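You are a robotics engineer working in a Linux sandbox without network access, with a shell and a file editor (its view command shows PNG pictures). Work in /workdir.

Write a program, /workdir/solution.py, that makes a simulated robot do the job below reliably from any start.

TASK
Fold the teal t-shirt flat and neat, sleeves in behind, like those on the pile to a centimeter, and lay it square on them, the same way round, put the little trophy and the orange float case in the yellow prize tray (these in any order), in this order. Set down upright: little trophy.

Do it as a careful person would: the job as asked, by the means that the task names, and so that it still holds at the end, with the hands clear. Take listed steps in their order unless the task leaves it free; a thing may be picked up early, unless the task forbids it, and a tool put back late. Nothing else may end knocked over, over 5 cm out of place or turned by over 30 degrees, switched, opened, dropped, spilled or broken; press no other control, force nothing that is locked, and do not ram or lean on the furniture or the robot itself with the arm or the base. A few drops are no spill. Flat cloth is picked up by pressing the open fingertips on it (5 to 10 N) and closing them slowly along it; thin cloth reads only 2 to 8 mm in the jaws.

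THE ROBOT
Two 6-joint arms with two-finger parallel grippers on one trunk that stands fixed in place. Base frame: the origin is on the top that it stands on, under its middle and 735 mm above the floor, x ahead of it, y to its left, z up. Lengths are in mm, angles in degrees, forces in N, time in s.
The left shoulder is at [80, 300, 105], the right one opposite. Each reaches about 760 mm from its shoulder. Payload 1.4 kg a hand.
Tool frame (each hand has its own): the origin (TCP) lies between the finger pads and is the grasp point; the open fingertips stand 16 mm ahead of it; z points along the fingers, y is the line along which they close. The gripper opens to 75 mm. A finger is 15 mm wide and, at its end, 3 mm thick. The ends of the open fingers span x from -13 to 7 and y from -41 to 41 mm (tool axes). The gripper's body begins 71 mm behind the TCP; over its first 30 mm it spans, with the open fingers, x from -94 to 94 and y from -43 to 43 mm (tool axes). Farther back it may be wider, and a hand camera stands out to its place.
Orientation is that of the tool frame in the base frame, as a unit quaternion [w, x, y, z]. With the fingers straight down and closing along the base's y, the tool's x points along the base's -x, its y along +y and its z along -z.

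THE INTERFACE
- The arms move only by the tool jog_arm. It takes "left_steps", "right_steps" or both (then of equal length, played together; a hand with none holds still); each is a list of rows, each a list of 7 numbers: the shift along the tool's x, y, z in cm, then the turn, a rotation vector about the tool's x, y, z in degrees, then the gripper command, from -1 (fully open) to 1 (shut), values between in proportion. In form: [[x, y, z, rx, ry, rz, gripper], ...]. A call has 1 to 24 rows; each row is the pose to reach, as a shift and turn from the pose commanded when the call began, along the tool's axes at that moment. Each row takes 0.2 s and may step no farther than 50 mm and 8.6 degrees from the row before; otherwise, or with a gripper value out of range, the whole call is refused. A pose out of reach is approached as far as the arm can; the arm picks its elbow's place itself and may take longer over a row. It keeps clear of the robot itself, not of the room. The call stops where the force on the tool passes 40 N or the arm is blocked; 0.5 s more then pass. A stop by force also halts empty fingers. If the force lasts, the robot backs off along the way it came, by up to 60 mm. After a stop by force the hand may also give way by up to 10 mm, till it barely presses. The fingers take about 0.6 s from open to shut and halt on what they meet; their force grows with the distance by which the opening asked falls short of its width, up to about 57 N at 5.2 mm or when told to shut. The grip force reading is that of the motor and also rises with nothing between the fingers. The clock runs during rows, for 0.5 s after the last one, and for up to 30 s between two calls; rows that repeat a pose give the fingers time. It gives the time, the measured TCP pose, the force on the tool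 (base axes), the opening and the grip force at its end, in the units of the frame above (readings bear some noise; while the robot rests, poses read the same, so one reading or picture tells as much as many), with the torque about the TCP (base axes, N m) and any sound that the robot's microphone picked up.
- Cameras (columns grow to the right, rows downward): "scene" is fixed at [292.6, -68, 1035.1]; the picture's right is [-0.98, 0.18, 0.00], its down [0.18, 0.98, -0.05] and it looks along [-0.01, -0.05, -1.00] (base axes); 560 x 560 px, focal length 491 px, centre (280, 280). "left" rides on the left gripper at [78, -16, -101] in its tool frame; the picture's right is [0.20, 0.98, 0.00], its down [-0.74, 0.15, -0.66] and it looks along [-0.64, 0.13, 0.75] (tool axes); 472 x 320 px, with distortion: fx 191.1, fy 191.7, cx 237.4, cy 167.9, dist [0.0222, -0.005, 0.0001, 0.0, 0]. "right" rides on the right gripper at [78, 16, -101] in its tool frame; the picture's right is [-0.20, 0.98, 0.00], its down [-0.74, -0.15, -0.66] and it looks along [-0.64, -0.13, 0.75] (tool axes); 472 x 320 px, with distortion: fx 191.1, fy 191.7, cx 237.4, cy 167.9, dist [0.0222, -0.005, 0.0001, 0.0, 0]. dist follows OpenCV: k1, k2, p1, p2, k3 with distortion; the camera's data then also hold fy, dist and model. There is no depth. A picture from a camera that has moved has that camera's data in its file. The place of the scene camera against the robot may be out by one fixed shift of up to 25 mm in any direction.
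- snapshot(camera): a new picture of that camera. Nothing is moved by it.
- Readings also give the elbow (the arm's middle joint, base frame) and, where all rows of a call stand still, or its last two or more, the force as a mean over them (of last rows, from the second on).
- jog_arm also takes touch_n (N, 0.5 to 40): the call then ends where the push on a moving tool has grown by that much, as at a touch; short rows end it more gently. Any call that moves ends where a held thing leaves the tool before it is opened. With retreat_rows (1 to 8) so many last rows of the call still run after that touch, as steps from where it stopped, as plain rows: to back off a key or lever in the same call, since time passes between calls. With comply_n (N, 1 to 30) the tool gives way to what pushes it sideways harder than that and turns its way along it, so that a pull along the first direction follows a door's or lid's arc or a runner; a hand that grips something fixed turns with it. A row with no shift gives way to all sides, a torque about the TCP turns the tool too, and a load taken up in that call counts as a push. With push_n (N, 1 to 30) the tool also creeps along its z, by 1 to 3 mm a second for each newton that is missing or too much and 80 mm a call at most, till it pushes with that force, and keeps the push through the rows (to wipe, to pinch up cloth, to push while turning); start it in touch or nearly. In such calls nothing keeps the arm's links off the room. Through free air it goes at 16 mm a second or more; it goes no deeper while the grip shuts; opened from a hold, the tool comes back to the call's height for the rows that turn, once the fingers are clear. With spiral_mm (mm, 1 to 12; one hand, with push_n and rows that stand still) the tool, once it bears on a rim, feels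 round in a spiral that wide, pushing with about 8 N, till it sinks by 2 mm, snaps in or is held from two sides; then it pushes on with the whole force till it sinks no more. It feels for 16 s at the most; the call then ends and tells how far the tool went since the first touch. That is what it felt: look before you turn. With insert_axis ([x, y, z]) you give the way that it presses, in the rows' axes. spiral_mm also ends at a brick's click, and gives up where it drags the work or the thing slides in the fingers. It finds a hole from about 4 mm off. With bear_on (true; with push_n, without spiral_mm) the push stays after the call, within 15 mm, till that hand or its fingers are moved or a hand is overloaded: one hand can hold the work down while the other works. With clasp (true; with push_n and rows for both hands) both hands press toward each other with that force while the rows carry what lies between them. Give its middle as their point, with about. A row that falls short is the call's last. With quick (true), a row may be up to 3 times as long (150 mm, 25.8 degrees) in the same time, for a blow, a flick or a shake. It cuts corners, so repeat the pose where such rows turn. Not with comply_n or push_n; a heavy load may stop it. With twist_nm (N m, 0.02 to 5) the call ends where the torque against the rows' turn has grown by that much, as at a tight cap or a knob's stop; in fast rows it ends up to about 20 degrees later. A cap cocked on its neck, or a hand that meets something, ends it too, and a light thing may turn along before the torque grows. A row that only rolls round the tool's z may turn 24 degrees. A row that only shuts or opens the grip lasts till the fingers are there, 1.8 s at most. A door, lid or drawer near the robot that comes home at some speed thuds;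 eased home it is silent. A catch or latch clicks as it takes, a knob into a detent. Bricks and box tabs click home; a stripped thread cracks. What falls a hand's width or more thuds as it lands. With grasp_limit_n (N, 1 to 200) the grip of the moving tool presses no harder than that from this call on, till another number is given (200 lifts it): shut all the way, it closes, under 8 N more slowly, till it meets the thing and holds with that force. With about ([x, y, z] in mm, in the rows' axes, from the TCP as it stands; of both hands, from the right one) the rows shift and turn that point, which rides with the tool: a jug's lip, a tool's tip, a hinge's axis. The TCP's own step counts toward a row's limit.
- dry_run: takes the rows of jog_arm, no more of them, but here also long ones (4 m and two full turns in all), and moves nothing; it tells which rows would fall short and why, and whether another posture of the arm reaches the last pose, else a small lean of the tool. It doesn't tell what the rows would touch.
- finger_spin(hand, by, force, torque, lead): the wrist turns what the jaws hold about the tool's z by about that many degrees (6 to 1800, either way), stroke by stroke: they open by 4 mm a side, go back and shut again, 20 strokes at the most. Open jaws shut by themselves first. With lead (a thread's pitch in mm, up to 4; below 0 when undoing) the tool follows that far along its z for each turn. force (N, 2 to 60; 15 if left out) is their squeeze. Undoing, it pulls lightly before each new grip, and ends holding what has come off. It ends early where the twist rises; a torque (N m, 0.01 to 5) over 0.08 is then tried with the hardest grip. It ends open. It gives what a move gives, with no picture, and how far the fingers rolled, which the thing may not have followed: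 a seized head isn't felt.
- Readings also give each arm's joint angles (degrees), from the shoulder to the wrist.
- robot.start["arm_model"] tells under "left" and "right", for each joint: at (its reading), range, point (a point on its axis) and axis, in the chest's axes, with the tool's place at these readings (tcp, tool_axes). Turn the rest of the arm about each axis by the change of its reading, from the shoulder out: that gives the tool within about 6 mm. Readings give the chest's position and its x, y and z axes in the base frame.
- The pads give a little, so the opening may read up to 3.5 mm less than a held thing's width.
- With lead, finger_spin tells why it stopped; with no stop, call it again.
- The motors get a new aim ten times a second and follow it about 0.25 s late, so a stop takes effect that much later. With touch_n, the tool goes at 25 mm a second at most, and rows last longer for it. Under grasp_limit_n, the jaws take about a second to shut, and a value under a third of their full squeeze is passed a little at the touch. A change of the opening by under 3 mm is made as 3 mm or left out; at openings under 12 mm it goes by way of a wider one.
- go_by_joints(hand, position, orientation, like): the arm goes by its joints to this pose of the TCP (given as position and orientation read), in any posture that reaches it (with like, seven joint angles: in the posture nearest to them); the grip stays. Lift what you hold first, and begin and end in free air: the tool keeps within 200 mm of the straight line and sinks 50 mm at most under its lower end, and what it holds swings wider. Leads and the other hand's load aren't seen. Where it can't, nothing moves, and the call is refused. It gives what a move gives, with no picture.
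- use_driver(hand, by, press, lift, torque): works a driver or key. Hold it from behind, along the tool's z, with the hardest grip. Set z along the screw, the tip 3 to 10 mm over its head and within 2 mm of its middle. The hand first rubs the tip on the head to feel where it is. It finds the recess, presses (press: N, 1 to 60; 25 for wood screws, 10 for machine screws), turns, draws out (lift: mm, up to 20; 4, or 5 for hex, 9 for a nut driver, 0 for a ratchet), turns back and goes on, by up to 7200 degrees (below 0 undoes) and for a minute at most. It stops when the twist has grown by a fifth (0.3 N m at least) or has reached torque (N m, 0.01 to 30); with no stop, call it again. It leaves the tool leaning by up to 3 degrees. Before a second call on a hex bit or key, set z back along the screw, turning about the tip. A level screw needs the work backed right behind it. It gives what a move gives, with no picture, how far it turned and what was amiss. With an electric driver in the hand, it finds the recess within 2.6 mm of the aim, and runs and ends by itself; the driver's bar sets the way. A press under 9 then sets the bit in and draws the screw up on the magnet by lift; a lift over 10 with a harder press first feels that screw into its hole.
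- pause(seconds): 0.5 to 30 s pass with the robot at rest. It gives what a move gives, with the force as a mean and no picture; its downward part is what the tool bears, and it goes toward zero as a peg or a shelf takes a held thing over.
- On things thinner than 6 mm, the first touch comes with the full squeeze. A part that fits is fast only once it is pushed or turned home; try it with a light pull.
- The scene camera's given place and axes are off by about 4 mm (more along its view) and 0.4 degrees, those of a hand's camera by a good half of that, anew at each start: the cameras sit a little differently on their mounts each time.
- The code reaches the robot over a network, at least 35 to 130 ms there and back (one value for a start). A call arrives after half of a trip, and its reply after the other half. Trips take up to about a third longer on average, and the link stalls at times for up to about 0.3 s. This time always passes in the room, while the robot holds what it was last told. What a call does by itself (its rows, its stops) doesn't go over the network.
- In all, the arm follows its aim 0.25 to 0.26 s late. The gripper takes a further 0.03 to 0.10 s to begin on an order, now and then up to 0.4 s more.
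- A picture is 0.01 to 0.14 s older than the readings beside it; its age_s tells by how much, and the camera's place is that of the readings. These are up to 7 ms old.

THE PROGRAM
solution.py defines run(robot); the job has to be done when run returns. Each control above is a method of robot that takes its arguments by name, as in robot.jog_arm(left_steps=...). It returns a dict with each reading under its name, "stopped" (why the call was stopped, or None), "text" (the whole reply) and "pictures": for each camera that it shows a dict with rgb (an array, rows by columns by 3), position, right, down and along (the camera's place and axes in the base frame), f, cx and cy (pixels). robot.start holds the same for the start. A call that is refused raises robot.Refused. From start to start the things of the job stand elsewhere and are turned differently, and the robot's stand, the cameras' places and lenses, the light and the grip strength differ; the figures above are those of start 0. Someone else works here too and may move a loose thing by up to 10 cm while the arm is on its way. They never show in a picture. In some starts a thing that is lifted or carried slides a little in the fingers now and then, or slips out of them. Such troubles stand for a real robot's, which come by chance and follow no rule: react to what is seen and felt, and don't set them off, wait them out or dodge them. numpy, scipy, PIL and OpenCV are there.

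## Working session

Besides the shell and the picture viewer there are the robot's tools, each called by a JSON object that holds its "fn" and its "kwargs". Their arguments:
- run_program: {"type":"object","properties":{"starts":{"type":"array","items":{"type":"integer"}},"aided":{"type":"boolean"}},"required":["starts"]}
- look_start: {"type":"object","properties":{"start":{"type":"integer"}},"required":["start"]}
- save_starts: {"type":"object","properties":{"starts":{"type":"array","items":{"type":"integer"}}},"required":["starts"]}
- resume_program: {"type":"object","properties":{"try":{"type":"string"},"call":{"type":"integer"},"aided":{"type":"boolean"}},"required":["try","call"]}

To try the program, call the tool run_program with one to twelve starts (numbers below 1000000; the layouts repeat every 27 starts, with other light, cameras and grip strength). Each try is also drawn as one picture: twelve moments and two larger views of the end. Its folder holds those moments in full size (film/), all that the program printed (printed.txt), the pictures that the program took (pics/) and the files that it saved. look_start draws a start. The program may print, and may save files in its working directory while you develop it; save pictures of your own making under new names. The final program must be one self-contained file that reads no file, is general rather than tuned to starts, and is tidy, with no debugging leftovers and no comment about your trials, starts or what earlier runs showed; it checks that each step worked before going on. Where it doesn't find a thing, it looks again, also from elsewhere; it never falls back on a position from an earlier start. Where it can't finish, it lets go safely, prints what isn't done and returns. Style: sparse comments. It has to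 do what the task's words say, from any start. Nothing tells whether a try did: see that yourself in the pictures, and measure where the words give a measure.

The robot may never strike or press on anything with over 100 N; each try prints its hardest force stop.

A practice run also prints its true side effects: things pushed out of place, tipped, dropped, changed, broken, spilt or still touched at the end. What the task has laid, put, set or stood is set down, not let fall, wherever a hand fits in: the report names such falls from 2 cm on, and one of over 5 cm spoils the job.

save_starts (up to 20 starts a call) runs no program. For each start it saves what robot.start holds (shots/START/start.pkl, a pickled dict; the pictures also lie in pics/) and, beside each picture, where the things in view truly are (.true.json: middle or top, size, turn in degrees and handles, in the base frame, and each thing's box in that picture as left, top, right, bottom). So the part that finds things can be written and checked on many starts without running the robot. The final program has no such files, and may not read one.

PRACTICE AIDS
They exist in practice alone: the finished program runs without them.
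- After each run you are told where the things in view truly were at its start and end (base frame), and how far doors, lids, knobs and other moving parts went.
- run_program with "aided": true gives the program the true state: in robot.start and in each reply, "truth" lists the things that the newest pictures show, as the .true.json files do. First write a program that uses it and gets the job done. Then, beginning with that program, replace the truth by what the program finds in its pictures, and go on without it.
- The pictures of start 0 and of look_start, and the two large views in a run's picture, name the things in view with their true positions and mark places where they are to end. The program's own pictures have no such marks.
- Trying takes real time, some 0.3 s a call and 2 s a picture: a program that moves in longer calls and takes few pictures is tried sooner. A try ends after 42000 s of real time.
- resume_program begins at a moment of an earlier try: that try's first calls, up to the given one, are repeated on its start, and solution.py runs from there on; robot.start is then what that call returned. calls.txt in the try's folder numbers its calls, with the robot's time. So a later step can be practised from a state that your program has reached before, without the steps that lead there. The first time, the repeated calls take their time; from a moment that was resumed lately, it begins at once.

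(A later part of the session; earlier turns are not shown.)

{"fn": "run_program", "kwargs": {"starts": [6,9,14,16,19,22,0,7,11,12,20,24], "aided": true}}

```text
start 6: the program ran to its end; ended at 303 s after 287 calls; force stops 0; side effects: none; picture: runs/052_start6/film.png
truly, at the start (base frame, mm): teal t-shirt middle [356.0, -110.0, 2.0], its own corners (two of the hem, then the upper outer ends) [[587.0, 57.0, 2.0], [587.0, -276.0, 2.0], [241.0, -362.0, 3.0], [241.0, 142.0, 3.0]], the middle of its top edge [153.0, -110.0, 2.0], 100% lying open; little trophy middle [559.0, -314.0, 26.0], turned -123.0 degrees; derby tray top [349.0, -459.0, 4.0], turned 40.0 degrees; orange float case middle [453.0, -336.0, 11.0], turned -160.0 degrees; folded teal t-shirt middle [430.0, 260.0, 31.0], turned 88.0 degrees; folded teal t-shirt middle [432.0, 259.0, 10.0], turned 85.0 degrees; spoon case middle [392.0, 457.0, 8.0], turned 82.0 degrees; jig case middle [482.0, 460.0, 8.0], turned 96.0 degrees; sinker tin middle [302.0, 455.0, 8.0], turned 90.0 degrees; yellow prize tray middle [349.0, -459.0, 14.0], turned 40.0 degrees; flat box left side middle [399.0, 541.0, 2.0], turned to 0.0 degrees (shut 90.0, open 0.0); flat box left back ear middle [305.0, 541.0, 2.0], turned to 0.0 degrees (shut 90.0, open 0.0); flat box left front ear middle [495.0, 541.0, 2.0], turned to -0.0 degrees (shut 90.0, open 0.0); flat box left lid wing middle [213.0, 551.0, 2.0], turned to 0.0 degrees (shut 90.0, open 0.0); flat box middle [399.0, 655.0, 2.0], turned 90.0 degrees; flat box front wall middle [493.0, 655.0, 2.0], turned to -0.0 degrees (shut 90.0, open 0.0)
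truly, at the end (base frame, mm): teal t-shirt middle [456.0, 259.0, 54.0], its own corners (two of the hem, then the upper outer ends) [[387.0, 237.0, 50.0], [387.0, 272.0, 52.0], [466.0, 255.0, 47.0], [410.0, 299.0, 59.0]], the middle of its top edge [336.0, 256.0, 43.0], 28% lying open; little trophy middle [330.0, -433.0, 30.0], turned -140.0 degrees; derby tray top [349.0, -459.0, 4.0], turned 40.0 degrees; orange float case middle [368.0, -477.0, 15.0], turned 130.0 degrees; flat box left lid wing middle [213.0, 551.0, 2.0], turned to 0.0 degrees (shut 90.0, open 0.0); sinker tin middle [302.0, 455.0, 8.0], turned 90.0 degrees; flat box left back ear middle [305.0, 541.0, 2.0], turned to 0.0 degrees (shut 90.0, open 0.0); yellow prize tray middle [349.0, -459.0, 14.0], turned 40.0 degrees; flat box lid middle [215.0, 655.0, 2.0], turned to -0.0 degrees (shut 90.0, open 0.0); spoon case middle [392.0, 457.0, 8.0], turned 82.0 degrees; flat box left side middle [399.0, 541.0, 2.0], turned to 0.0 degrees (shut 90.0, open 0.0); jig case middle [482.0, 460.0, 8.0], turned 96.0 degrees; folded teal t-shirt middle [430.0, 260.0, 31.0], turned 88.0 degrees; flat box left front ear middle [495.0, 541.0, 2.0], turned to -0.0 degrees (shut 90.0, open 0.0); folded teal t-shirt middle [432.0, 259.0, 10.0], turned 85.0 degrees; flat box wall top middle [519.0, 655.0, 2.0], turned to -0.0 degrees (shut 90.0, open 0.0)
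truly, parts that move: flat box left side turns from 90 (shut) to 0 (open) degrees: 0 at the start, 0 to 0 on the way, 0 at the end; flat box left back ear turns from 90 (shut) to 0 (open) degrees: 0 at the start, 0 to 0 on the way, 0 at the end; flat box left front ear turns from 90 (shut) to 0 (open) degrees: -0 at the start, -0 to -0 on the way, -0 at the end; flat box left lid wing turns from 90 (shut) to 0 (open) degrees: 0 at the start, 0 to 0 on the way, 0 at the end; flat box front wall turns from 90 (shut) to 0 (open) degrees: -0 at the start, -0 to -0 on the way, -0 at the end; flat box lid turns from 90 (shut) to 0 (open) degrees: -0 at the start, -0 to -0 on the way, -0 at the end; flat box back wall turns from 90 (shut) to 0 (open) degrees: -0 at the start, -0 to -0 on the way, -0 at the end; flat box right lid wing turns from 90 (shut) to 0 (open) degrees: 0 at the start, 0 to 0 on the way, 0 at the end

start 9: the program ran to its end; ended at 297 s after 289 calls; force stops 0; side effects: none; picture: runs/052_start9/film.png
truly, at the start (base frame, mm): teal t-shirt middle [373.0, 33.0, 2.0], its own corners (two of the hem, then the upper outer ends) [[604.0, 200.0, 2.0], [605.0, -133.0, 2.0], [259.0, -220.0, 3.0], [257.0, 285.0, 3.0]], the middle of its top edge [170.0, 32.0, 2.0], 100% lying open; little trophy middle [473.0, -248.0, 26.0], turned 82.0 degrees; derby tray top [273.0, -283.0, 4.0], turned 84.0 degrees; orange float case middle [562.0, -311.0, 11.0], turned 149.0 degrees; folded teal t-shirt middle [442.0, 454.0, 31.0], turned 97.0 degrees; folded teal t-shirt middle [442.0, 446.0, 10.0], turned 95.0 degrees; yellow prize tray middle [273.0, -283.0, 14.0], turned 84.0 degrees; spoon case middle [442.0, 607.0, 8.0],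 turned 82.0 degrees; jig case middle [532.0, 610.0, 8.0], turned 96.0 degrees; flat box left side middle [449.0, 691.0, 2.0], turned to 0.0 degrees (shut 90.0, open 0.0); flat box left front ear middle [545.0, 691.0, 2.0], turned to -0.0 degrees (shut 90.0, open 0.0)
truly, at the end (base frame, mm): teal t-shirt middle [479.0, 416.0, 47.0], its own corners (two of the hem, then the upper outer ends) [[440.0, 309.0, 16.0], [422.0, 327.0, 16.0], [443.0, 408.0, 55.0], [473.0, 398.0, 52.0]], the middle of its top edge [371.0, 423.0, 50.0], 29% lying open; little trophy middle [312.0, -288.0, 30.0], turned 84.0 degrees; derby tray top [273.0, -284.0, 4.0], turned 84.0 degrees; orange float case middle [254.0, -283.0, 15.0], turned 159.0 degrees; yellow prize tray middle [273.0, -284.0, 14.0], turned 84.0 degrees; folded teal t-shirt middle [442.0, 454.0, 31.0], turned 98.0 degrees; folded teal t-shirt middle [442.0, 446.0, 10.0], turned 95.0 degrees; spoon case middle [442.0, 607.0, 8.0], turned 82.0 degrees; flat box left side middle [449.0, 691.0, 2.0], turned to 0.0 degrees (shut 90.0, open 0.0); jig case middle [532.0, 610.0, 8.0], turned 96.0 degrees
truly, parts that move: flat box left side turns from 90 (shut) to 0 (open) degrees: 0 at the start, 0 to 0 on the way, 0 at the end; flat box left front ear turns from 90 (shut) to 0 (open) degrees: -0 at the start, -0 to -0 on the way, -0 at the end; flat box left lid wing turns from 90 (shut) to 0 (open) degrees: 0 at the start, 0 to 0 on the way, 0 at the end; flat box left back ear turns from 90 (shut) to 0 (open) degrees: 0 at the start, 0 to 0 on the way, 0 at the end; flat box lid turns from 90 (shut) to 0 (open) degrees: -0 at the start, -0 to -0 on the way, -0 at the end; flat box back wall turns from 90 (shut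) to 0 (open) degrees: -0 at the start, -0 to -0 on the way, -0 at the end; flat box lid flap turns from 90 (shut) to 0 (open) degrees: 0 at the start, 0 to 0 on the way, 0 at the end; flat box front wall turns from 90 (shut) to 0 (open) degrees: -0 at the start, -0 to -0 on the way, -0 at the end

start 14: the program ran to its end; ended at 323 s after 295 calls; force stops 0; side effects: none; picture: runs/052_start14/film.png
truly, at the start (base frame, mm): teal t-shirt middle [382.0, -64.0, 2.0], its own corners (two of the hem, then the upper outer ends) [[615.0, 101.0, 2.0], [612.0, -232.0, 2.0], [265.0, -315.0, 3.0], [269.0, 189.0, 3.0]], the middle of its top edge [179.0, -62.0, 2.0], 100% lying open; little trophy middle [369.0, -313.0, 26.0], turned -45.0 degrees; derby tray top [239.0, -419.0, 4.0], turned 85.0 degrees; orange float case middle [508.0, -315.0, 11.0], turned -89.0 degrees; folded teal t-shirt middle [345.0, 338.0, 31.0], turned 94.0 degrees; folded teal t-shirt middle [344.0, 333.0, 10.0], turned 92.0 degrees; yellow prize tray middle [239.0, -419.0, 14.0], turned 85.0 degrees; spoon case middle [392.0, 507.0, 8.0], turned 82.0 degrees; sinker tin middle [302.0, 505.0, 8.0], turned 90.0 degrees; jig case middle [482.0, 510.0, 8.0], turned 96.0 degrees; flat box left side middle [399.0, 591.0, 2.0], turned to 0.0 degrees (shut 90.0, open 0.0); flat box left front ear middle [495.0, 591.0, 2.0], turned to -0.0 degrees (shut 90.0, open 0.0); flat box middle [399.0, 705.0, 2.0], turned 90.0 degrees; flat box front wall middle [493.0, 705.0, 2.0], turned to -0.0 degrees (shut 90.0, open 0.0); flat box wall top middle [519.0, 705.0, 2.0], turned to -0.0 degrees (shut 90.0, open 0.0); flat box inner wall middle [544.0, 705.0, 2.0], turned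 to 0.0 degrees (shut 90.0, open 0.0)
truly, at the end (base frame, mm): teal t-shirt middle [367.0, 343.0, 55.0], its own corners (two of the hem, then the upper outer ends) [[293.0, 311.0, 51.0], [284.0, 357.0, 53.0], [352.0, 286.0, 51.0], [316.0, 383.0, 58.0]], the middle of its top edge [249.0, 334.0, 43.0], 27% lying open; little trophy middle [278.0, -419.0, 30.0], turned -7.0 degrees; derby tray top [239.0, -420.0, 4.0], turned 85.0 degrees; orange float case middle [215.0, -413.0, 15.0], turned -5.0 degrees; yellow prize tray middle [239.0, -420.0, 14.0], turned 85.0 degrees; sinker tin middle [302.0, 505.0, 8.0], turned 90.0 degrees; flat box left back ear middle [305.0, 591.0, 2.0], turned to 0.0 degrees (shut 90.0, open 0.0); folded teal t-shirt middle [345.0, 338.0, 31.0], turned 94.0 degrees; spoon case middle [392.0, 507.0, 8.0], turned 82.0 degrees; folded teal t-shirt middle [344.0, 333.0, 10.0], turned 92.0 degrees; box leaflet middle [3.0, 705.0, 133.0], turned 90.0 degrees; flat box left side middle [399.0, 591.0, 2.0], turned to 0.0 degrees (shut 90.0, open 0.0); flat box back wall middle [304.0, 705.0, 2.0], turned to -0.0 degrees (shut 90.0, open 0.0); jig case middle [482.0, 510.0, 8.0], turned 96.0 degrees; flat box middle [399.0, 705.0, 2.0], turned 90.0 degrees; flat box left front ear middle [495.0, 591.0, 2.0], turned to -0.0 degrees (shut 90.0, open 0.0)
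truly, parts that move: flat box left side turns from 90 (shut) to 0 (open) degrees: 0 at the start, 0 to 0 on the way, 0 at the end; flat box left front ear turns from 90 (shut) to 0 (open) degrees: -0 at the start, -0 to -0 on the way, -0 at the end; flat box front wall turns from 90 (shut) to 0 (open) degrees: -0 at the start, -0 to -0 on the way, -0 at the end; flat box wall top turns from 90 (shut) to 0 (open) degrees: -0 at the start, -0 to -0 on the way, -0 at the end; flat box inner wall turns from 90 (shut) to 0 (open) degrees: 0 at the start, 0 to 0 on the way, 0 at the end; flat box left lid wing turns from 90 (shut) to 0 (open) degrees: 0 at the start, 0 to 0 on the way, 0 at the end; flat box left back ear turns from 90 (shut) to 0 (open) degrees: 0 at the start, 0 to 0 on the way, 0 at the end; flat box lid turns from 90 (shut) to 0 (open) degrees: -0 at the start, -0 to -0 on the way, -0 at the end

start 16: the program ran to its end; ended at 284 s after 276 calls; force stops 0; side effects: none; picture: runs/052_start16/film.png
truly, at the start (base frame, mm): teal t-shirt middle [356.0, -60.0, 2.0], its own corners (two of the hem, then the upper outer ends) [[587.0, 107.0, 2.0], [587.0, -226.0, 2.0], [241.0, -312.0, 3.0], [241.0, 192.0, 3.0]], the middle of its top edge [153.0, -60.0, 2.0], 100% lying open; little trophy middle [422.0, -282.0, 26.0], turned 106.0 degrees; derby tray top [270.0, -409.0, 4.0], turned 95.0 degrees; orange float case middle [503.0, -276.0, 11.0], turned 30.0 degrees; folded teal t-shirt middle [287.0, 323.0, 31.0], turned 89.0 degrees; folded teal t-shirt middle [289.0, 322.0, 10.0], turned 86.0 degrees; yellow prize tray middle [270.0, -409.0, 14.0], turned 95.0 degrees; spoon case middle [392.0, 507.0, 8.0],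 turned 82.0 degrees; sinker tin middle [302.0, 505.0, 8.0], turned 90.0 degrees; jig case middle [482.0, 510.0, 8.0], turned 96.0 degrees; flat box left side middle [399.0, 591.0, 2.0], turned to 0.0 degrees (shut 90.0, open 0.0); flat box left front ear middle [495.0, 591.0, 2.0], turned to -0.0 degrees (shut 90.0, open 0.0); flat box middle [399.0, 705.0, 2.0], turned 90.0 degrees; flat box front wall middle [493.0, 705.0, 2.0], turned to -0.0 degrees (shut 90.0, open 0.0); flat box wall top middle [519.0, 705.0, 2.0], turned to -0.0 degrees (shut 90.0, open 0.0); flat box inner wall middle [544.0, 705.0, 2.0], turned to 0.0 degrees (shut 90.0, open 0.0)
truly, at the end (base frame, mm): teal t-shirt middle [303.0, 319.0, 55.0], its own corners (two of the hem, then the upper outer ends) [[218.0, 286.0, 59.0], [223.0, 334.0, 58.0], [307.0, 297.0, 54.0], [264.0, 356.0, 59.0]], the middle of its top edge [197.0, 326.0, 46.0], 27% lying open; little trophy middle [306.0, -404.0, 30.0], turned 95.0 degrees; derby tray top [269.0, -410.0, 4.0], turned 95.0 degrees; orange float case middle [247.0, -411.0, 15.0], turned 5.0 degrees; yellow prize tray middle [269.0, -410.0, 14.0], turned 95.0 degrees; sinker tin middle [302.0, 505.0, 8.0], turned 90.0 degrees; flat box left back ear middle [305.0, 591.0, 2.0], turned to 0.0 degrees (shut 90.0, open 0.0); folded teal t-shirt middle [289.0, 322.0, 10.0], turned 86.0 degrees; spoon case middle [392.0, 507.0, 8.0], turned 82.0 degrees; flat box left side middle [399.0, 591.0, 2.0], turned to 0.0 degrees (shut 90.0, open 0.0); flat box back wall middle [304.0, 705.0, 2.0], turned to -0.0 degrees (shut 90.0, open 0.0); jig case middle [482.0, 510.0, 8.0], turned 96.0 degrees; flat box middle [399.0, 705.0, 2.0], turned 90.0 degrees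; flat box left front ear middle [495.0, 591.0, 2.0], turned to -0.0 degrees (shut 90.0, open 0.0); flat box front wall middle [493.0, 705.0, 2.0], turned to -0.0 degrees (shut 90.0, open 0.0)
truly, parts that move: flat box left side turns from 90 (shut) to 0 (open) degrees: 0 at the start, 0 to 0 on the way, 0 at the end; flat box left front ear turns from 90 (shut) to 0 (open) degrees: -0 at the start, -0 to -0 on the way, -0 at the end; flat box front wall turns from 90 (shut) to 0 (open) degrees: -0 at the start, -0 to -0 on the way, -0 at the end; flat box wall top turns from 90 (shut) to 0 (open) degrees: -0 at the start, -0 to -0 on the way, -0 at the end; flat box inner wall turns from 90 (shut) to 0 (open) degrees: 0 at the start, 0 to 0 on the way, 0 at the end; flat box left lid wing turns from 90 (shut) to 0 (open) degrees: 0 at the start, 0 to 0 on the way, 0 at the end; flat box left back ear turns from 90 (shut) to 0 (open) degrees: 0 at the start, 0 to 0 on the way, 0 at the end; flat box lid flap turns from 90 (shut) to 0 (open) degrees: 0 at the start, 0 to 0 on the way, 0 at the end

start 19: the program ran to its end; ended at 321 s after 295 calls; force stops 0; side effects: none; picture: runs/052_start19/film.png
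truly, at the start (base frame, mm): teal t-shirt middle [406.0, 40.0, 2.0], its own corners (two of the hem, then the upper outer ends) [[637.0, 207.0, 2.0], [637.0, -126.0, 2.0], [291.0, -212.0, 3.0], [291.0, 292.0, 3.0]], the middle of its top edge [203.0, 40.0, 2.0], 100% lying open; little trophy middle [418.0, -235.0, 26.0], turned -44.0 degrees; derby tray top [295.0, -324.0, 4.0], turned 88.0 degrees; orange float case middle [537.0, -214.0, 11.0], turned 116.0 degrees; yellow prize tray middle [295.0, -324.0, 14.0], turned 88.0 degrees; folded teal t-shirt middle [418.0, 436.0, 31.0], turned 88.0 degrees; folded teal t-shirt middle [420.0, 435.0, 10.0], turned 86.0 degrees; spoon case middle [442.0, 607.0, 8.0], turned 82.0 degrees; jig case middle [532.0, 610.0, 8.0], turned 96.0 degrees; flat box left side middle [449.0, 691.0, 2.0], turned to 0.0 degrees (shut 90.0, open 0.0); flat box left front ear middle [545.0, 691.0, 2.0], turned to -0.0 degrees (shut 90.0, open 0.0)
truly, at the end (base frame, mm): teal t-shirt middle [437.0, 429.0, 54.0], its own corners (two of the hem, then the upper outer ends) [[357.0, 410.0, 51.0], [368.0, 436.0, 51.0], [388.0, 369.0, 59.0], [454.0, 418.0, 53.0]], the middle of its top edge [319.0, 435.0, 43.0], 27% lying open; little trophy middle [333.0, -324.0, 30.0], turned -92.0 degrees; derby tray top [295.0, -324.0, 4.0], turned 88.0 degrees; orange float case middle [291.0, -323.0, 15.0], turned 88.0 degrees; yellow prize tray middle [295.0, -324.0, 14.0], turned 88.0 degrees; spoon case middle [442.0, 607.0, 8.0], turned 82.0 degrees; flat box left side middle [449.0, 691.0, 2.0], turned to 0.0 degrees (shut 90.0, open 0.0); jig case middle [532.0, 610.0, 8.0], turned 96.0 degrees
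truly, parts that move: flat box left side turns from 90 (shut) to 0 (open) degrees: 0 at the start, 0 to 0 on the way, 0 at the end; flat box left front ear turns from 90 (shut) to 0 (open) degrees: -0 at the start, -0 to -0 on the way, -0 at the end; flat box lid flap turns from 90 (shut) to 0 (open) degrees: 0 at the start, 0 to 0 on the way, 0 at the end; flat box lid turns from 90 (shut) to 0 (open) degrees: -0 at the start, -0 to -0 on the way, -0 at the end; flat box left back ear turns from 90 (shut) to 0 (open) degrees: 0 at the start, 0 to 0 on the way, 0 at the end; flat box left lid wing turns from 90 (shut) to 0 (open) degrees: 0 at the start, 0 to 0 on the way, 0 at the end; flat box back wall turns from 90 (shut) to 0 (open) degrees: -0 at the start, -0 to -0 on the way, -0 at the end; flat box front wall turns from 90 (shut) to 0 (open) degrees: -0 at the start, -0 to -0 on the way, -0 at the end

start 22: the program ran to its end; ended at 291 s after 265 calls; force stops 0; side effects: none; picture: runs/052_start22/film.png
truly, at the start (base frame, mm): teal t-shirt middle [356.0, -60.0, 2.0], its own corners (two of the hem, then the upper outer ends) [[587.0, 107.0, 2.0], [587.0, -226.0, 2.0], [241.0, -312.0, 3.0], [241.0, 192.0, 3.0]], the middle of its top edge [153.0, -60.0, 2.0], 100% lying open; little trophy middle [410.0, -284.0, 26.0], turned -33.0 degrees; derby tray top [340.0, -401.0, 4.0], turned 94.0 degrees; orange float case middle [563.0, -421.0, 11.0], turned -57.0 degrees; folded teal t-shirt middle [429.0, 322.0, 31.0], turned 96.0 degrees; folded teal t-shirt middle [429.0, 315.0, 10.0], turned 93.0 degrees; spoon case middle [392.0, 507.0, 8.0], turned 82.0 degrees; jig case middle [482.0, 510.0, 8.0], turned 96.0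 degrees; sinker tin middle [302.0, 505.0, 8.0], turned 90.0 degrees; yellow prize tray middle [340.0, -401.0, 14.0], turned 94.0 degrees; flat box left side middle [399.0, 591.0, 2.0], turned to 0.0 degrees (shut 90.0, open 0.0); flat box left front ear middle [495.0, 591.0, 2.0], turned to -0.0 degrees (shut 90.0, open 0.0); flat box middle [399.0, 705.0, 2.0], turned 90.0 degrees; flat box front wall middle [493.0, 705.0, 2.0], turned to -0.0 degrees (shut 90.0, open 0.0); flat box wall top middle [519.0, 705.0, 2.0], turned to -0.0 degrees (shut 90.0, open 0.0); flat box inner wall middle [544.0, 705.0, 2.0], turned to 0.0 degrees (shut 90.0, open 0.0)
truly, at the end (base frame, mm): teal t-shirt middle [450.0, 322.0, 54.0], its own corners (two of the hem, then the upper outer ends) [[373.0, 285.0, 52.0], [368.0, 332.0, 53.0], [452.0, 314.0, 47.0], [400.0, 347.0, 60.0]], the middle of its top edge [338.0, 306.0, 43.0], 28% lying open; little trophy middle [375.0, -399.0, 30.0], turned 5.0 degrees; derby tray top [340.0, -401.0, 4.0], turned 94.0 degrees; orange float case middle [315.0, -403.0, 15.0], turned 4.0 degrees; yellow prize tray middle [340.0, -401.0, 14.0], turned 94.0 degrees; spoon case middle [392.0, 507.0, 8.0], turned 82.0 degrees; flat box left side middle [399.0, 591.0, 2.0], turned to 0.0 degrees (shut 90.0, open 0.0); folded teal t-shirt middle [429.0, 324.0, 31.0], turned 97.0 degrees; folded teal t-shirt middle [429.0, 315.0, 10.0], turned 93.0 degrees; jig case middle [482.0, 510.0, 8.0], turned 96.0 degrees; flat box middle [399.0, 705.0, 2.0], turned 90.0 degrees; flat box left front ear middle [495.0, 591.0, 2.0], turned to -0.0 degrees (shut 90.0, open 0.0); flat box front wall middle [493.0, 705.0, 2.0], turned to -0.0 degrees (shut 90.0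, open 0.0)
truly, parts that move: flat box left side turns from 90 (shut) to 0 (open) degrees: 0 at the start, 0 to 0 on the way, 0 at the end; flat box left front ear turns from 90 (shut) to 0 (open) degrees: -0 at the start, -0 to -0 on the way, -0 at the end; flat box front wall turns from 90 (shut) to 0 (open) degrees: -0 at the start, -0 to -0 on the way, -0 at the end; flat box wall top turns from 90 (shut) to 0 (open) degrees: -0 at the start, -0 to -0 on the way, -0 at the end; flat box inner wall turns from 90 (shut) to 0 (open) degrees: 0 at the start, 0 to 0 on the way, 0 at the end; flat box left lid wing turns from 90 (shut) to 0 (open) degrees: 0 at the start, 0 to 0 on the way, 0 at the end; flat box lid turns from 90 (shut) to 0 (open) degrees: -0 at the start, -0 to -0 on the way, -0 at the end; flat box lid flap turns from 90 (shut) to 0 (open) degrees: 0 at the start, 0 to 0 on the way, 0 at the end

start 0: the program ran to its end; ended at 292 s after 274 calls; force stops 0; side effects: none; picture: runs/052_start0/film.png
truly, at the start (base frame, mm): teal t-shirt middle [355.0, 32.0, 2.0], its own corners (two of the hem, then the upper outer ends) [[582.0, 204.0, 2.0], [590.0, -129.0, 2.0], [246.0, -223.0, 3.0], [234.0, 281.0, 3.0]], the middle of its top edge [152.0, 27.0, 2.0], 100% lying open; little trophy middle [573.0, -215.0, 26.0], turned 122.0 degrees; derby tray top [319.0, -295.0, 4.0], turned 68.0 degrees; orange float case middle [505.0, -306.0, 11.0], turned 144.0 degrees; folded teal t-shirt middle [414.0, 431.0, 31.0], turned 97.0 degrees; folded teal t-shirt middle [414.0, 424.0, 10.0], turned 94.0 degrees; yellow prize tray middle [319.0, -295.0, 14.0], turned 68.0 degrees; spoon case middle [392.0, 607.0, 8.0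], turned 82.0 degrees; jig case middle [482.0, 610.0, 8.0], turned 96.0 degrees; flat box left side middle [399.0, 691.0, 2.0], turned to 0.0 degrees (shut 90.0, open 0.0); flat box left front ear middle [495.0, 691.0, 2.0], turned to -0.0 degrees (shut 90.0, open 0.0)
truly, at the end (base frame, mm): teal t-shirt middle [430.0, 430.0, 55.0], its own corners (two of the hem, then the upper outer ends) [[347.0, 402.0, 52.0], [353.0, 452.0, 54.0], [392.0, 385.0, 57.0], [422.0, 472.0, 52.0]], the middle of its top edge [314.0, 423.0, 43.0], 28% lying open; little trophy middle [294.0, -283.0, 30.0], turned 69.0 degrees; derby tray top [319.0, -295.0, 4.0], turned 68.0 degrees; orange float case middle [343.0, -304.0, 15.0], turned 158.0 degrees; folded teal t-shirt middle [414.0, 431.0, 31.0], turned 97.0 degrees; yellow prize tray middle [319.0, -295.0, 14.0], turned 68.0 degrees; folded teal t-shirt middle [414.0, 424.0, 10.0], turned 94.0 degrees; spoon case middle [392.0, 607.0, 8.0], turned 82.0 degrees; flat box left side middle [399.0, 691.0, 2.0], turned to 0.0 degrees (shut 90.0, open 0.0); jig case middle [482.0, 610.0, 8.0], turned 96.0 degrees; flat box left front ear middle [495.0, 691.0, 2.0], turned to -0.0 degrees (shut 90.0, open 0.0); flat box middle [399.0, 805.0, 2.0], turned 90.0 degrees
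truly, parts that move: flat box left side turns from 90 (shut) to 0 (open) degrees: 0 at the start, 0 to 0 on the way, 0 at the end; flat box left front ear turns from 90 (shut) to 0 (open) degrees: -0 at the start, -0 to -0 on the way, -0 at the end; flat box lid turns from 90 (shut) to 0 (open) degrees: -0 at the start, -0 to -0 on the way, -0 at the end; flat box lid flap turns from 90 (shut) to 0 (open) degrees: 0 at the start, 0 to 0 on the way, 0 at the end; flat box left back ear turns from 90 (shut) to 0 (open) degrees: 0 at the start, 0 to 0 on the way, 0 at the end; flat box left lid wing turns from 90 (shut) to 0 (open) degrees: 0 at the start, 0 to 0 on the way, 0 at the end; flat box back wall turns from 90 (shut) to 0 (open) degrees: -0 at the start, -0 to -0 on the way, -0 at the end; flat box front wall turns from 90 (shut) to 0 (open) degrees: -0 at the start, -0 to -0 on the way, -0 at the end

start 7: the program ran to its end; ended at 294 s after 275 calls; force stops 0; side effects: none; picture: runs/052_start7/film.png
truly, at the start (base frame, mm): teal t-shirt middle [406.0, -60.0, 2.0], its own corners (two of the hem, then the upper outer ends) [[637.0, 107.0, 2.0], [637.0, -226.0, 2.0], [291.0, -312.0, 3.0], [291.0, 192.0, 3.0]], the middle of its top edge [203.0, -60.0, 2.0], 100% lying open; little trophy middle [521.0, -291.0, 26.0], turned 59.0 degrees; derby tray top [376.0, -390.0, 4.0], turned 80.0 degrees; orange float case middle [518.0, -419.0, 11.0], turned 113.0 degrees; folded teal t-shirt middle [482.0, 328.0, 31.0], turned 68.0 degrees; folded teal t-shirt middle [484.0, 319.0, 10.0], turned 65.0 degrees; sinker tin middle [352.0, 505.0, 8.0], turned 90.0 degrees; spoon case middle [442.0, 507.0, 8.0], turned 82.0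 degrees; jig case middle [532.0, 510.0, 8.0], turned 96.0 degrees; yellow prize tray middle [376.0, -390.0, 14.0], turned 80.0 degrees; flat box left back ear middle [355.0, 591.0, 2.0], turned to 0.0 degrees (shut 90.0, open 0.0); flat box left side middle [449.0, 591.0, 2.0], turned to 0.0 degrees (shut 90.0, open 0.0); flat box left front ear middle [545.0, 591.0, 2.0], turned to -0.0 degrees (shut 90.0, open 0.0); flat box middle [449.0, 705.0, 2.0], turned 90.0 degrees; flat box front wall middle [543.0, 705.0, 2.0], turned to -0.0 degrees (shut 90.0, open 0.0)
truly, at the end (base frame, mm): teal t-shirt middle [500.0, 324.0, 54.0], its own corners (two of the hem, then the upper outer ends) [[429.0, 330.0, 50.0], [440.0, 378.0, 51.0], [487.0, 302.0, 49.0], [482.0, 372.0, 54.0]], the middle of its top edge [391.0, 372.0, 43.0], 29% lying open; little trophy middle [410.0, -395.0, 30.0], turned -10.0 degrees; derby tray top [376.0, -391.0, 4.0], turned 80.0 degrees; orange float case middle [350.0, -386.0, 15.0], turned 170.0 degrees; yellow prize tray middle [376.0, -391.0, 14.0], turned 80.0 degrees; folded teal t-shirt middle [482.0, 329.0, 31.0], turned 68.0 degrees; folded teal t-shirt middle [484.0, 319.0, 10.0], turned 65.0 degrees
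truly, parts that move: flat box left back ear turns from 90 (shut) to 0 (open) degrees: 0 at the start, 0 to 0 on the way, 0 at the end; flat box left side turns from 90 (shut) to 0 (open) degrees: 0 at the start, 0 to 0 on the way, 0 at the end; flat box left front ear turns from 90 (shut) to 0 (open) degrees: -0 at the start, -0 to -0 on the way, -0 at the end; flat box front wall turns from 90 (shut) to 0 (open) degrees: -0 at the start, -0 to -0 on the way, -0 at the end; flat box left lid wing turns from 90 (shut) to 0 (open) degrees: 0 at the start, 0 to 0 on the way, 0 at the end; flat box lid flap turns from 90 (shut) to 0 (open) degrees: 0 at the start, 0 to 0 on the way, 0 at the end; flat box lid turns from 90 (shut) to 0 (open) degrees: -0 at the start, -0 to -0 on the way, -0 at the end; flat box back wall turns from 90 (shut) to 0 (open) degrees: -0 at the start, -0 to -0 on the way, -0 at the end

start 11: the program ran to its end; ended at 317 s after 303 calls; force stops 0; side effects: none; picture: runs/052_start11/film.png
truly, at the start (base frame, mm): teal t-shirt middle [338.0, -19.0, 2.0], its own corners (two of the hem, then the upper outer ends) [[568.0, 149.0, 2.0], [571.0, -184.0, 2.0], [226.0, -272.0, 3.0], [221.0, 232.0, 3.0]], the middle of its top edge [135.0, -21.0, 2.0], 100% lying open; little trophy middle [404.0, -265.0, 26.0], turned 91.0 degrees; derby tray top [329.0, -350.0, 4.0], turned 88.0 degrees; orange float case middle [528.0, -273.0, 11.0], turned -147.0 degrees; folded teal t-shirt middle [409.0, 376.0, 31.0], turned 77.0 degrees; folded teal t-shirt middle [411.0, 375.0, 10.0], turned 74.0 degrees; yellow prize tray middle [329.0, -350.0, 14.0], turned 88.0 degrees; spoon case middle [392.0, 557.0, 8.0],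 turned 82.0 degrees; jig case middle [482.0, 560.0, 8.0], turned 96.0 degrees; flat box left side middle [399.0, 641.0, 2.0], turned to 0.0 degrees (shut 90.0, open 0.0); flat box left front ear middle [495.0, 641.0, 2.0], turned to -0.0 degrees (shut 90.0, open 0.0)
truly, at the end (base frame, mm): teal t-shirt middle [423.0, 371.0, 55.0], its own corners (two of the hem, then the upper outer ends) [[349.0, 365.0, 50.0], [358.0, 411.0, 50.0], [412.0, 341.0, 50.0], [385.0, 417.0, 56.0]], the middle of its top edge [309.0, 403.0, 43.0], 29% lying open; little trophy middle [368.0, -349.0, 30.0], turned -2.0 degrees; derby tray top [329.0, -350.0, 4.0], turned 88.0 degrees; orange float case middle [313.0, -348.0, 15.0], turned 178.0 degrees; yellow prize tray middle [329.0, -350.0, 14.0], turned 88.0 degrees; flat box left side middle [399.0, 641.0, 2.0], turned to 0.0 degrees (shut 90.0, open 0.0); jig case middle [482.0, 560.0, 8.0], turned 96.0 degrees; flat box left front ear middle [495.0, 641.0, 2.0], turned to -0.0 degrees (shut 90.0, open 0.0)
truly, parts that move: flat box left side turns from 90 (shut) to 0 (open) degrees: 0 at the start, 0 to 0 on the way, 0 at the end; flat box left front ear turns from 90 (shut) to 0 (open) degrees: -0 at the start, -0 to -0 on the way, -0 at the end; flat box left lid wing turns from 90 (shut) to 0 (open) degrees: 0 at the start, 0 to 0 on the way, 0 at the end; flat box lid turns from 90 (shut) to 0 (open) degrees: -0 at the start, -0 to -0 on the way, -0 at the end; flat box lid flap turns from 90 (shut) to 0 (open) degrees: 0 at the start, 0 to 0 on the way, 0 at the end; flat box right lid wing turns from 90 (shut) to 0 (open) degrees: 0 at the start, 0 to 0 on the way, 0 at the end; flat box left back ear turns from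 90 (shut) to 0 (open) degrees: 0 at the start, 0 to 0 on the way, 0 at the end; flat box back wall turns from 90 (shut) to 0 (open) degrees: -0 at the start, -0 to -0 on the way, -0 at the end

start 12: the program ran to its end; ended at 300 s after 287 calls; force stops 0; side effects: none; picture: runs/052_start12/film.png
truly, at the start (base frame, mm): teal t-shirt middle [344.0, -117.0, 2.0], its own corners (two of the hem, then the upper outer ends) [[572.0, 54.0, 2.0], [579.0, -279.0, 2.0], [234.0, -372.0, 3.0], [224.0, 133.0, 3.0]], the middle of its top edge [141.0, -121.0, 2.0], 100% lying open; little trophy middle [511.0, -324.0, 26.0], turned -59.0 degrees; derby tray top [312.0, -472.0, 4.0], turned 95.0 degrees; orange float case middle [525.0, -456.0, 11.0], turned 95.0 degrees; folded teal t-shirt middle [352.0, 287.0, 31.0], turned 96.0 degrees; folded teal t-shirt middle [352.0, 280.0, 10.0], turned 94.0 degrees; spoon case middle [392.0, 457.0, 8.0], turned 82.0 degrees; sinker tin middle [302.0, 455.0, 8.0], turned 90.0 degrees; jig case middle [482.0, 460.0, 8.0], turned 96.0 degrees; yellow prize tray middle [312.0, -472.0, 14.0], turned 95.0 degrees; flat box left side middle [399.0, 541.0, 2.0], turned to 0.0 degrees (shut 90.0, open 0.0); flat box left back ear middle [305.0, 541.0, 2.0], turned to 0.0 degrees (shut 90.0, open 0.0); flat box left front ear middle [495.0, 541.0, 2.0], turned to -0.0 degrees (shut 90.0, open 0.0); flat box middle [399.0, 655.0, 2.0], turned 90.0 degrees; flat box front wall middle [493.0, 655.0, 2.0], turned to -0.0 degrees (shut 90.0, open 0.0); flat box wall top middle [519.0, 655.0, 2.0], turned to -0.0 degrees (shut 90.0, open 0.0)
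truly, at the end (base frame, mm): teal t-shirt middle [378.0, 262.0, 54.0], its own corners (two of the hem, then the upper outer ends) [[328.0, 169.0, 17.0], [337.0, 264.0, 43.0], [360.0, 225.0, 55.0], [310.0, 271.0, 59.0]], the middle of its top edge [268.0, 272.0, 45.0], 29% lying open; little trophy middle [351.0, -469.0, 30.0], turned -85.0 degrees; derby tray top [313.0, -472.0, 4.0], turned 94.0 degrees; orange float case middle [308.0, -473.0, 15.0], turned 95.0 degrees; sinker tin middle [302.0, 455.0, 8.0], turned 90.0 degrees; yellow prize tray middle [313.0, -472.0, 14.0], turned 94.0 degrees; flat box left back ear middle [305.0, 541.0, 2.0], turned to 0.0 degrees (shut 90.0, open 0.0); spoon case middle [392.0, 457.0, 8.0], turned 82.0 degrees; flat box left side middle [399.0, 541.0, 2.0], turned to 0.0 degrees (shut 90.0, open 0.0); folded teal t-shirt middle [352.0, 287.0, 31.0], turned 96.0 degrees; flat box middle [399.0, 655.0, 2.0], turned 90.0 degrees; jig case middle [482.0, 460.0, 8.0], turned 96.0 degrees; flat box left front ear middle [495.0, 541.0, 2.0], turned to -0.0 degrees (shut 90.0, open 0.0); flat box front wall middle [493.0, 655.0, 2.0], turned to -0.0 degrees (shut 90.0, open 0.0); flat box right side middle [399.0, 769.0, 2.0], turned to 0.0 degrees (shut 90.0, open 0.0); flat box wall top middle [519.0, 655.0, 2.0], turned to -0.0 degrees (shut 90.0, open 0.0)
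truly, parts that move: flat box left side turns from 90 (shut) to 0 (open) degrees: 0 at the start, 0 to 0 on the way, 0 at the end; flat box left back ear turns from 90 (shut) to 0 (open) degrees: 0 at the start, 0 to 0 on the way, 0 at the end; flat box left front ear turns from 90 (shut) to 0 (open) degrees: -0 at the start, -0 to -0 on the way, -0 at the end; flat box front wall turns from 90 (shut) to 0 (open) degrees: -0 at the start, -0 to -0 on the way, -0 at the end; flat box wall top turns from 90 (shut) to 0 (open) degrees: -0 at the start, -0 to -0 on the way, -0 at the end; flat box left lid wing turns from 90 (shut) to 0 (open) degrees: 0 at the start, 0 to 0 on the way, 0 at the end; flat box lid turns from 90 (shut) to 0 (open) degrees: -0 at the start, -0 to -0 on the way, -0 at the end; flat box back wall turns from 90 (shut) to 0 (open) degrees: -0 at the start, -0 to -0 on the way, -0 at the end

start 20: the program ran to its end; ended at 352 s after 327 calls; force stops 0; side effects: derby trophy on the floor; picture: runs/052_start20/film.png
truly, at the start (base frame, mm): teal t-shirt middle [369.0, 33.0, 2.0], its own corners (two of the hem, then the upper outer ends) [[597.0, 205.0, 2.0], [604.0, -128.0, 2.0], [260.0, -222.0, 3.0], [248.0, 283.0, 3.0]], the middle of its top edge [166.0, 28.0, 2.0], 100% lying open; little trophy middle [464.0, -251.0, 26.0], turned 54.0 degrees; derby tray top [350.0, -281.0, 4.0], turned 88.0 degrees; orange float case middle [537.0, -281.0, 11.0], turned -127.0 degrees; yellow prize tray middle [350.0, -281.0, 14.0], turned 88.0 degrees; folded teal t-shirt middle [514.0, 445.0, 31.0], turned 88.0 degrees; folded teal t-shirt middle [515.0, 444.0, 10.0], turned 85.0 degrees; spoon case middle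 [442.0, 607.0, 8.0], turned 82.0 degrees; jig case middle [532.0, 610.0, 8.0], turned 96.0 degrees; flat box left side middle [449.0, 691.0, 2.0], turned to 0.0 degrees (shut 90.0, open 0.0); flat box left front ear middle [545.0, 691.0, 2.0], turned to -0.0 degrees (shut 90.0, open 0.0)
truly, at the end (base frame, mm): teal t-shirt middle [539.0, 446.0, 54.0], its own corners (two of the hem, then the upper outer ends) [[468.0, 433.0, 51.0], [469.0, 455.0, 51.0], [494.0, 387.0, 55.0], [508.0, 494.0, 50.0]], the middle of its top edge [418.0, 434.0, 43.0], 28% lying open; orange float case middle [460.0, -296.0, 11.0], turned -129.0 degrees; folded teal t-shirt middle [514.0, 445.0, 31.0], turned 88.0 degrees; folded teal t-shirt middle [515.0, 444.0, 10.0], turned 85.0 degrees
truly, parts that move: flat box left side turns from 90 (shut) to 0 (open) degrees: 0 at the start, 0 to 0 on the way, 0 at the end; flat box left front ear turns from 90 (shut) to 0 (open) degrees: -0 at the start, -0 to -0 on the way, -0 at the end; flat box left lid wing turns from 90 (shut) to 0 (open) degrees: 0 at the start, 0 to 0 on the way, 0 at the end; flat box left back ear turns from 90 (shut) to 0 (open) degrees: 0 at the start, 0 to 0 on the way, 0 at the end; flat box lid turns from 90 (shut) to 0 (open) degrees: -0 at the start, -0 to -0 on the way, -0 at the end; flat box back wall turns from 90 (shut) to 0 (open) degrees: -0 at the start, -0 to -0 on the way, -0 at the end; flat box lid flap turns from 90 (shut) to 0 (open) degrees: 0 at the start, 0 to 0 on the way, 0 at the end; flat box front wall turns from 90 (shut) to 0 (open) degrees: -0 at the start, -0 to -0 on the way, -0 at the end
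Not done, the prize tray: not seen standing in the tray: little trophy, orange float case

start 24: the program ran to its end; ended at 283 s after 271 calls; force stops 0; side effects: none; picture: runs/052_start24/film.png
truly, at the start (base frame, mm): teal t-shirt middle [345.0, -10.0, 2.0], its own corners (two of the hem, then the upper outer ends) [[576.0, 157.0, 2.0], [576.0, -176.0, 2.0], [230.0, -262.0, 3.0], [230.0, 242.0, 3.0]], the middle of its top edge [142.0, -10.0, 2.0], 100% lying open; little trophy middle [467.0, -254.0, 26.0], turned 14.0 degrees; derby tray top [292.0, -375.0, 4.0], turned 90.0 degrees; orange float case middle [482.0, -381.0, 11.0], turned 121.0 degrees; folded teal t-shirt middle [367.0, 381.0, 31.0], turned 89.0 degrees; folded teal t-shirt middle [368.0, 379.0, 10.0], turned 86.0 degrees; yellow prize tray middle [292.0, -375.0, 14.0], turned 90.0 degrees; spoon case middle [392.0, 557.0, 8.0], turned 82.0 degrees; jig case middle [482.0, 560.0, 8.0], turned 96.0 degrees; flat box left side middle [399.0, 641.0, 2.0], turned to 0.0 degrees (shut 90.0, open 0.0); flat box left front ear middle [495.0, 641.0, 2.0], turned to -0.0 degrees (shut 90.0, open 0.0)
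truly, at the end (base frame, mm): teal t-shirt middle [381.0, 379.0, 54.0], its own corners (two of the hem, then the upper outer ends) [[297.0, 373.0, 51.0], [310.0, 408.0, 50.0], [375.0, 353.0, 50.0], [333.0, 430.0, 61.0]], the middle of its top edge [265.0, 380.0, 43.0], 28% lying open; little trophy middle [330.0, -373.0, 30.0], turned -1.0 degrees; derby tray top [292.0, -375.0, 4.0], turned 90.0 degrees; orange float case middle [268.0, -371.0, 15.0], turned 180.0 degrees; yellow prize tray middle [292.0, -375.0, 14.0], turned 90.0 degrees; folded teal t-shirt middle [368.0, 379.0, 10.0], turned 86.0 degrees; spoon case middle [392.0, 557.0, 8.0], turned 82.0 degrees; flat box left side middle [399.0, 641.0, 2.0], turned to 0.0 degrees (shut 90.0, open 0.0); jig case middle [482.0, 560.0, 8.0], turned 96.0 degrees; flat box middle [399.0, 755.0, 2.0], turned 90.0 degrees; flat box left front ear middle [495.0, 641.0, 2.0], turned to -0.0 degrees (shut 90.0, open 0.0)
truly, parts that move: flat box left side turns from 90 (shut) to 0 (open) degrees: 0 at the start, 0 to 0 on the way, 0 at the end; flat box left front ear turns from 90 (shut) to 0 (open) degrees: -0 at the start, -0 to -0 on the way, -0 at the end; flat box left lid wing turns from 90 (shut) to 0 (open) degrees: 0 at the start, 0 to 0 on the way, 0 at the end; flat box lid turns from 90 (shut) to 0 (open) degrees: -0 at the start, -0 to -0 on the way, -0 at the end; flat box lid flap turns from 90 (shut) to 0 (open) degrees: 0 at the start, 0 to 0 on the way, 0 at the end; flat box left back ear turns from 90 (shut) to 0 (open) degrees: 0 at the start, 0 to 0 on the way, 0 at the end; flat box back wall turns from 90 (shut) to 0 (open) degrees: -0 at the start, -0 to -0 on the way, -0 at the end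; flat box right lid wing turns from 90 (shut) to 0 (open) degrees: 0 at the start, 0 to 0 on the way, 0 at the end
```

```bash
cd /workdir; grep -v "^over\|^track" runs/052_start20/printed.txt | tail -50 | cut -c1-250
```

```text
Not done, the prize tray: not seen standing in the tray: little trophy, orange float case
```

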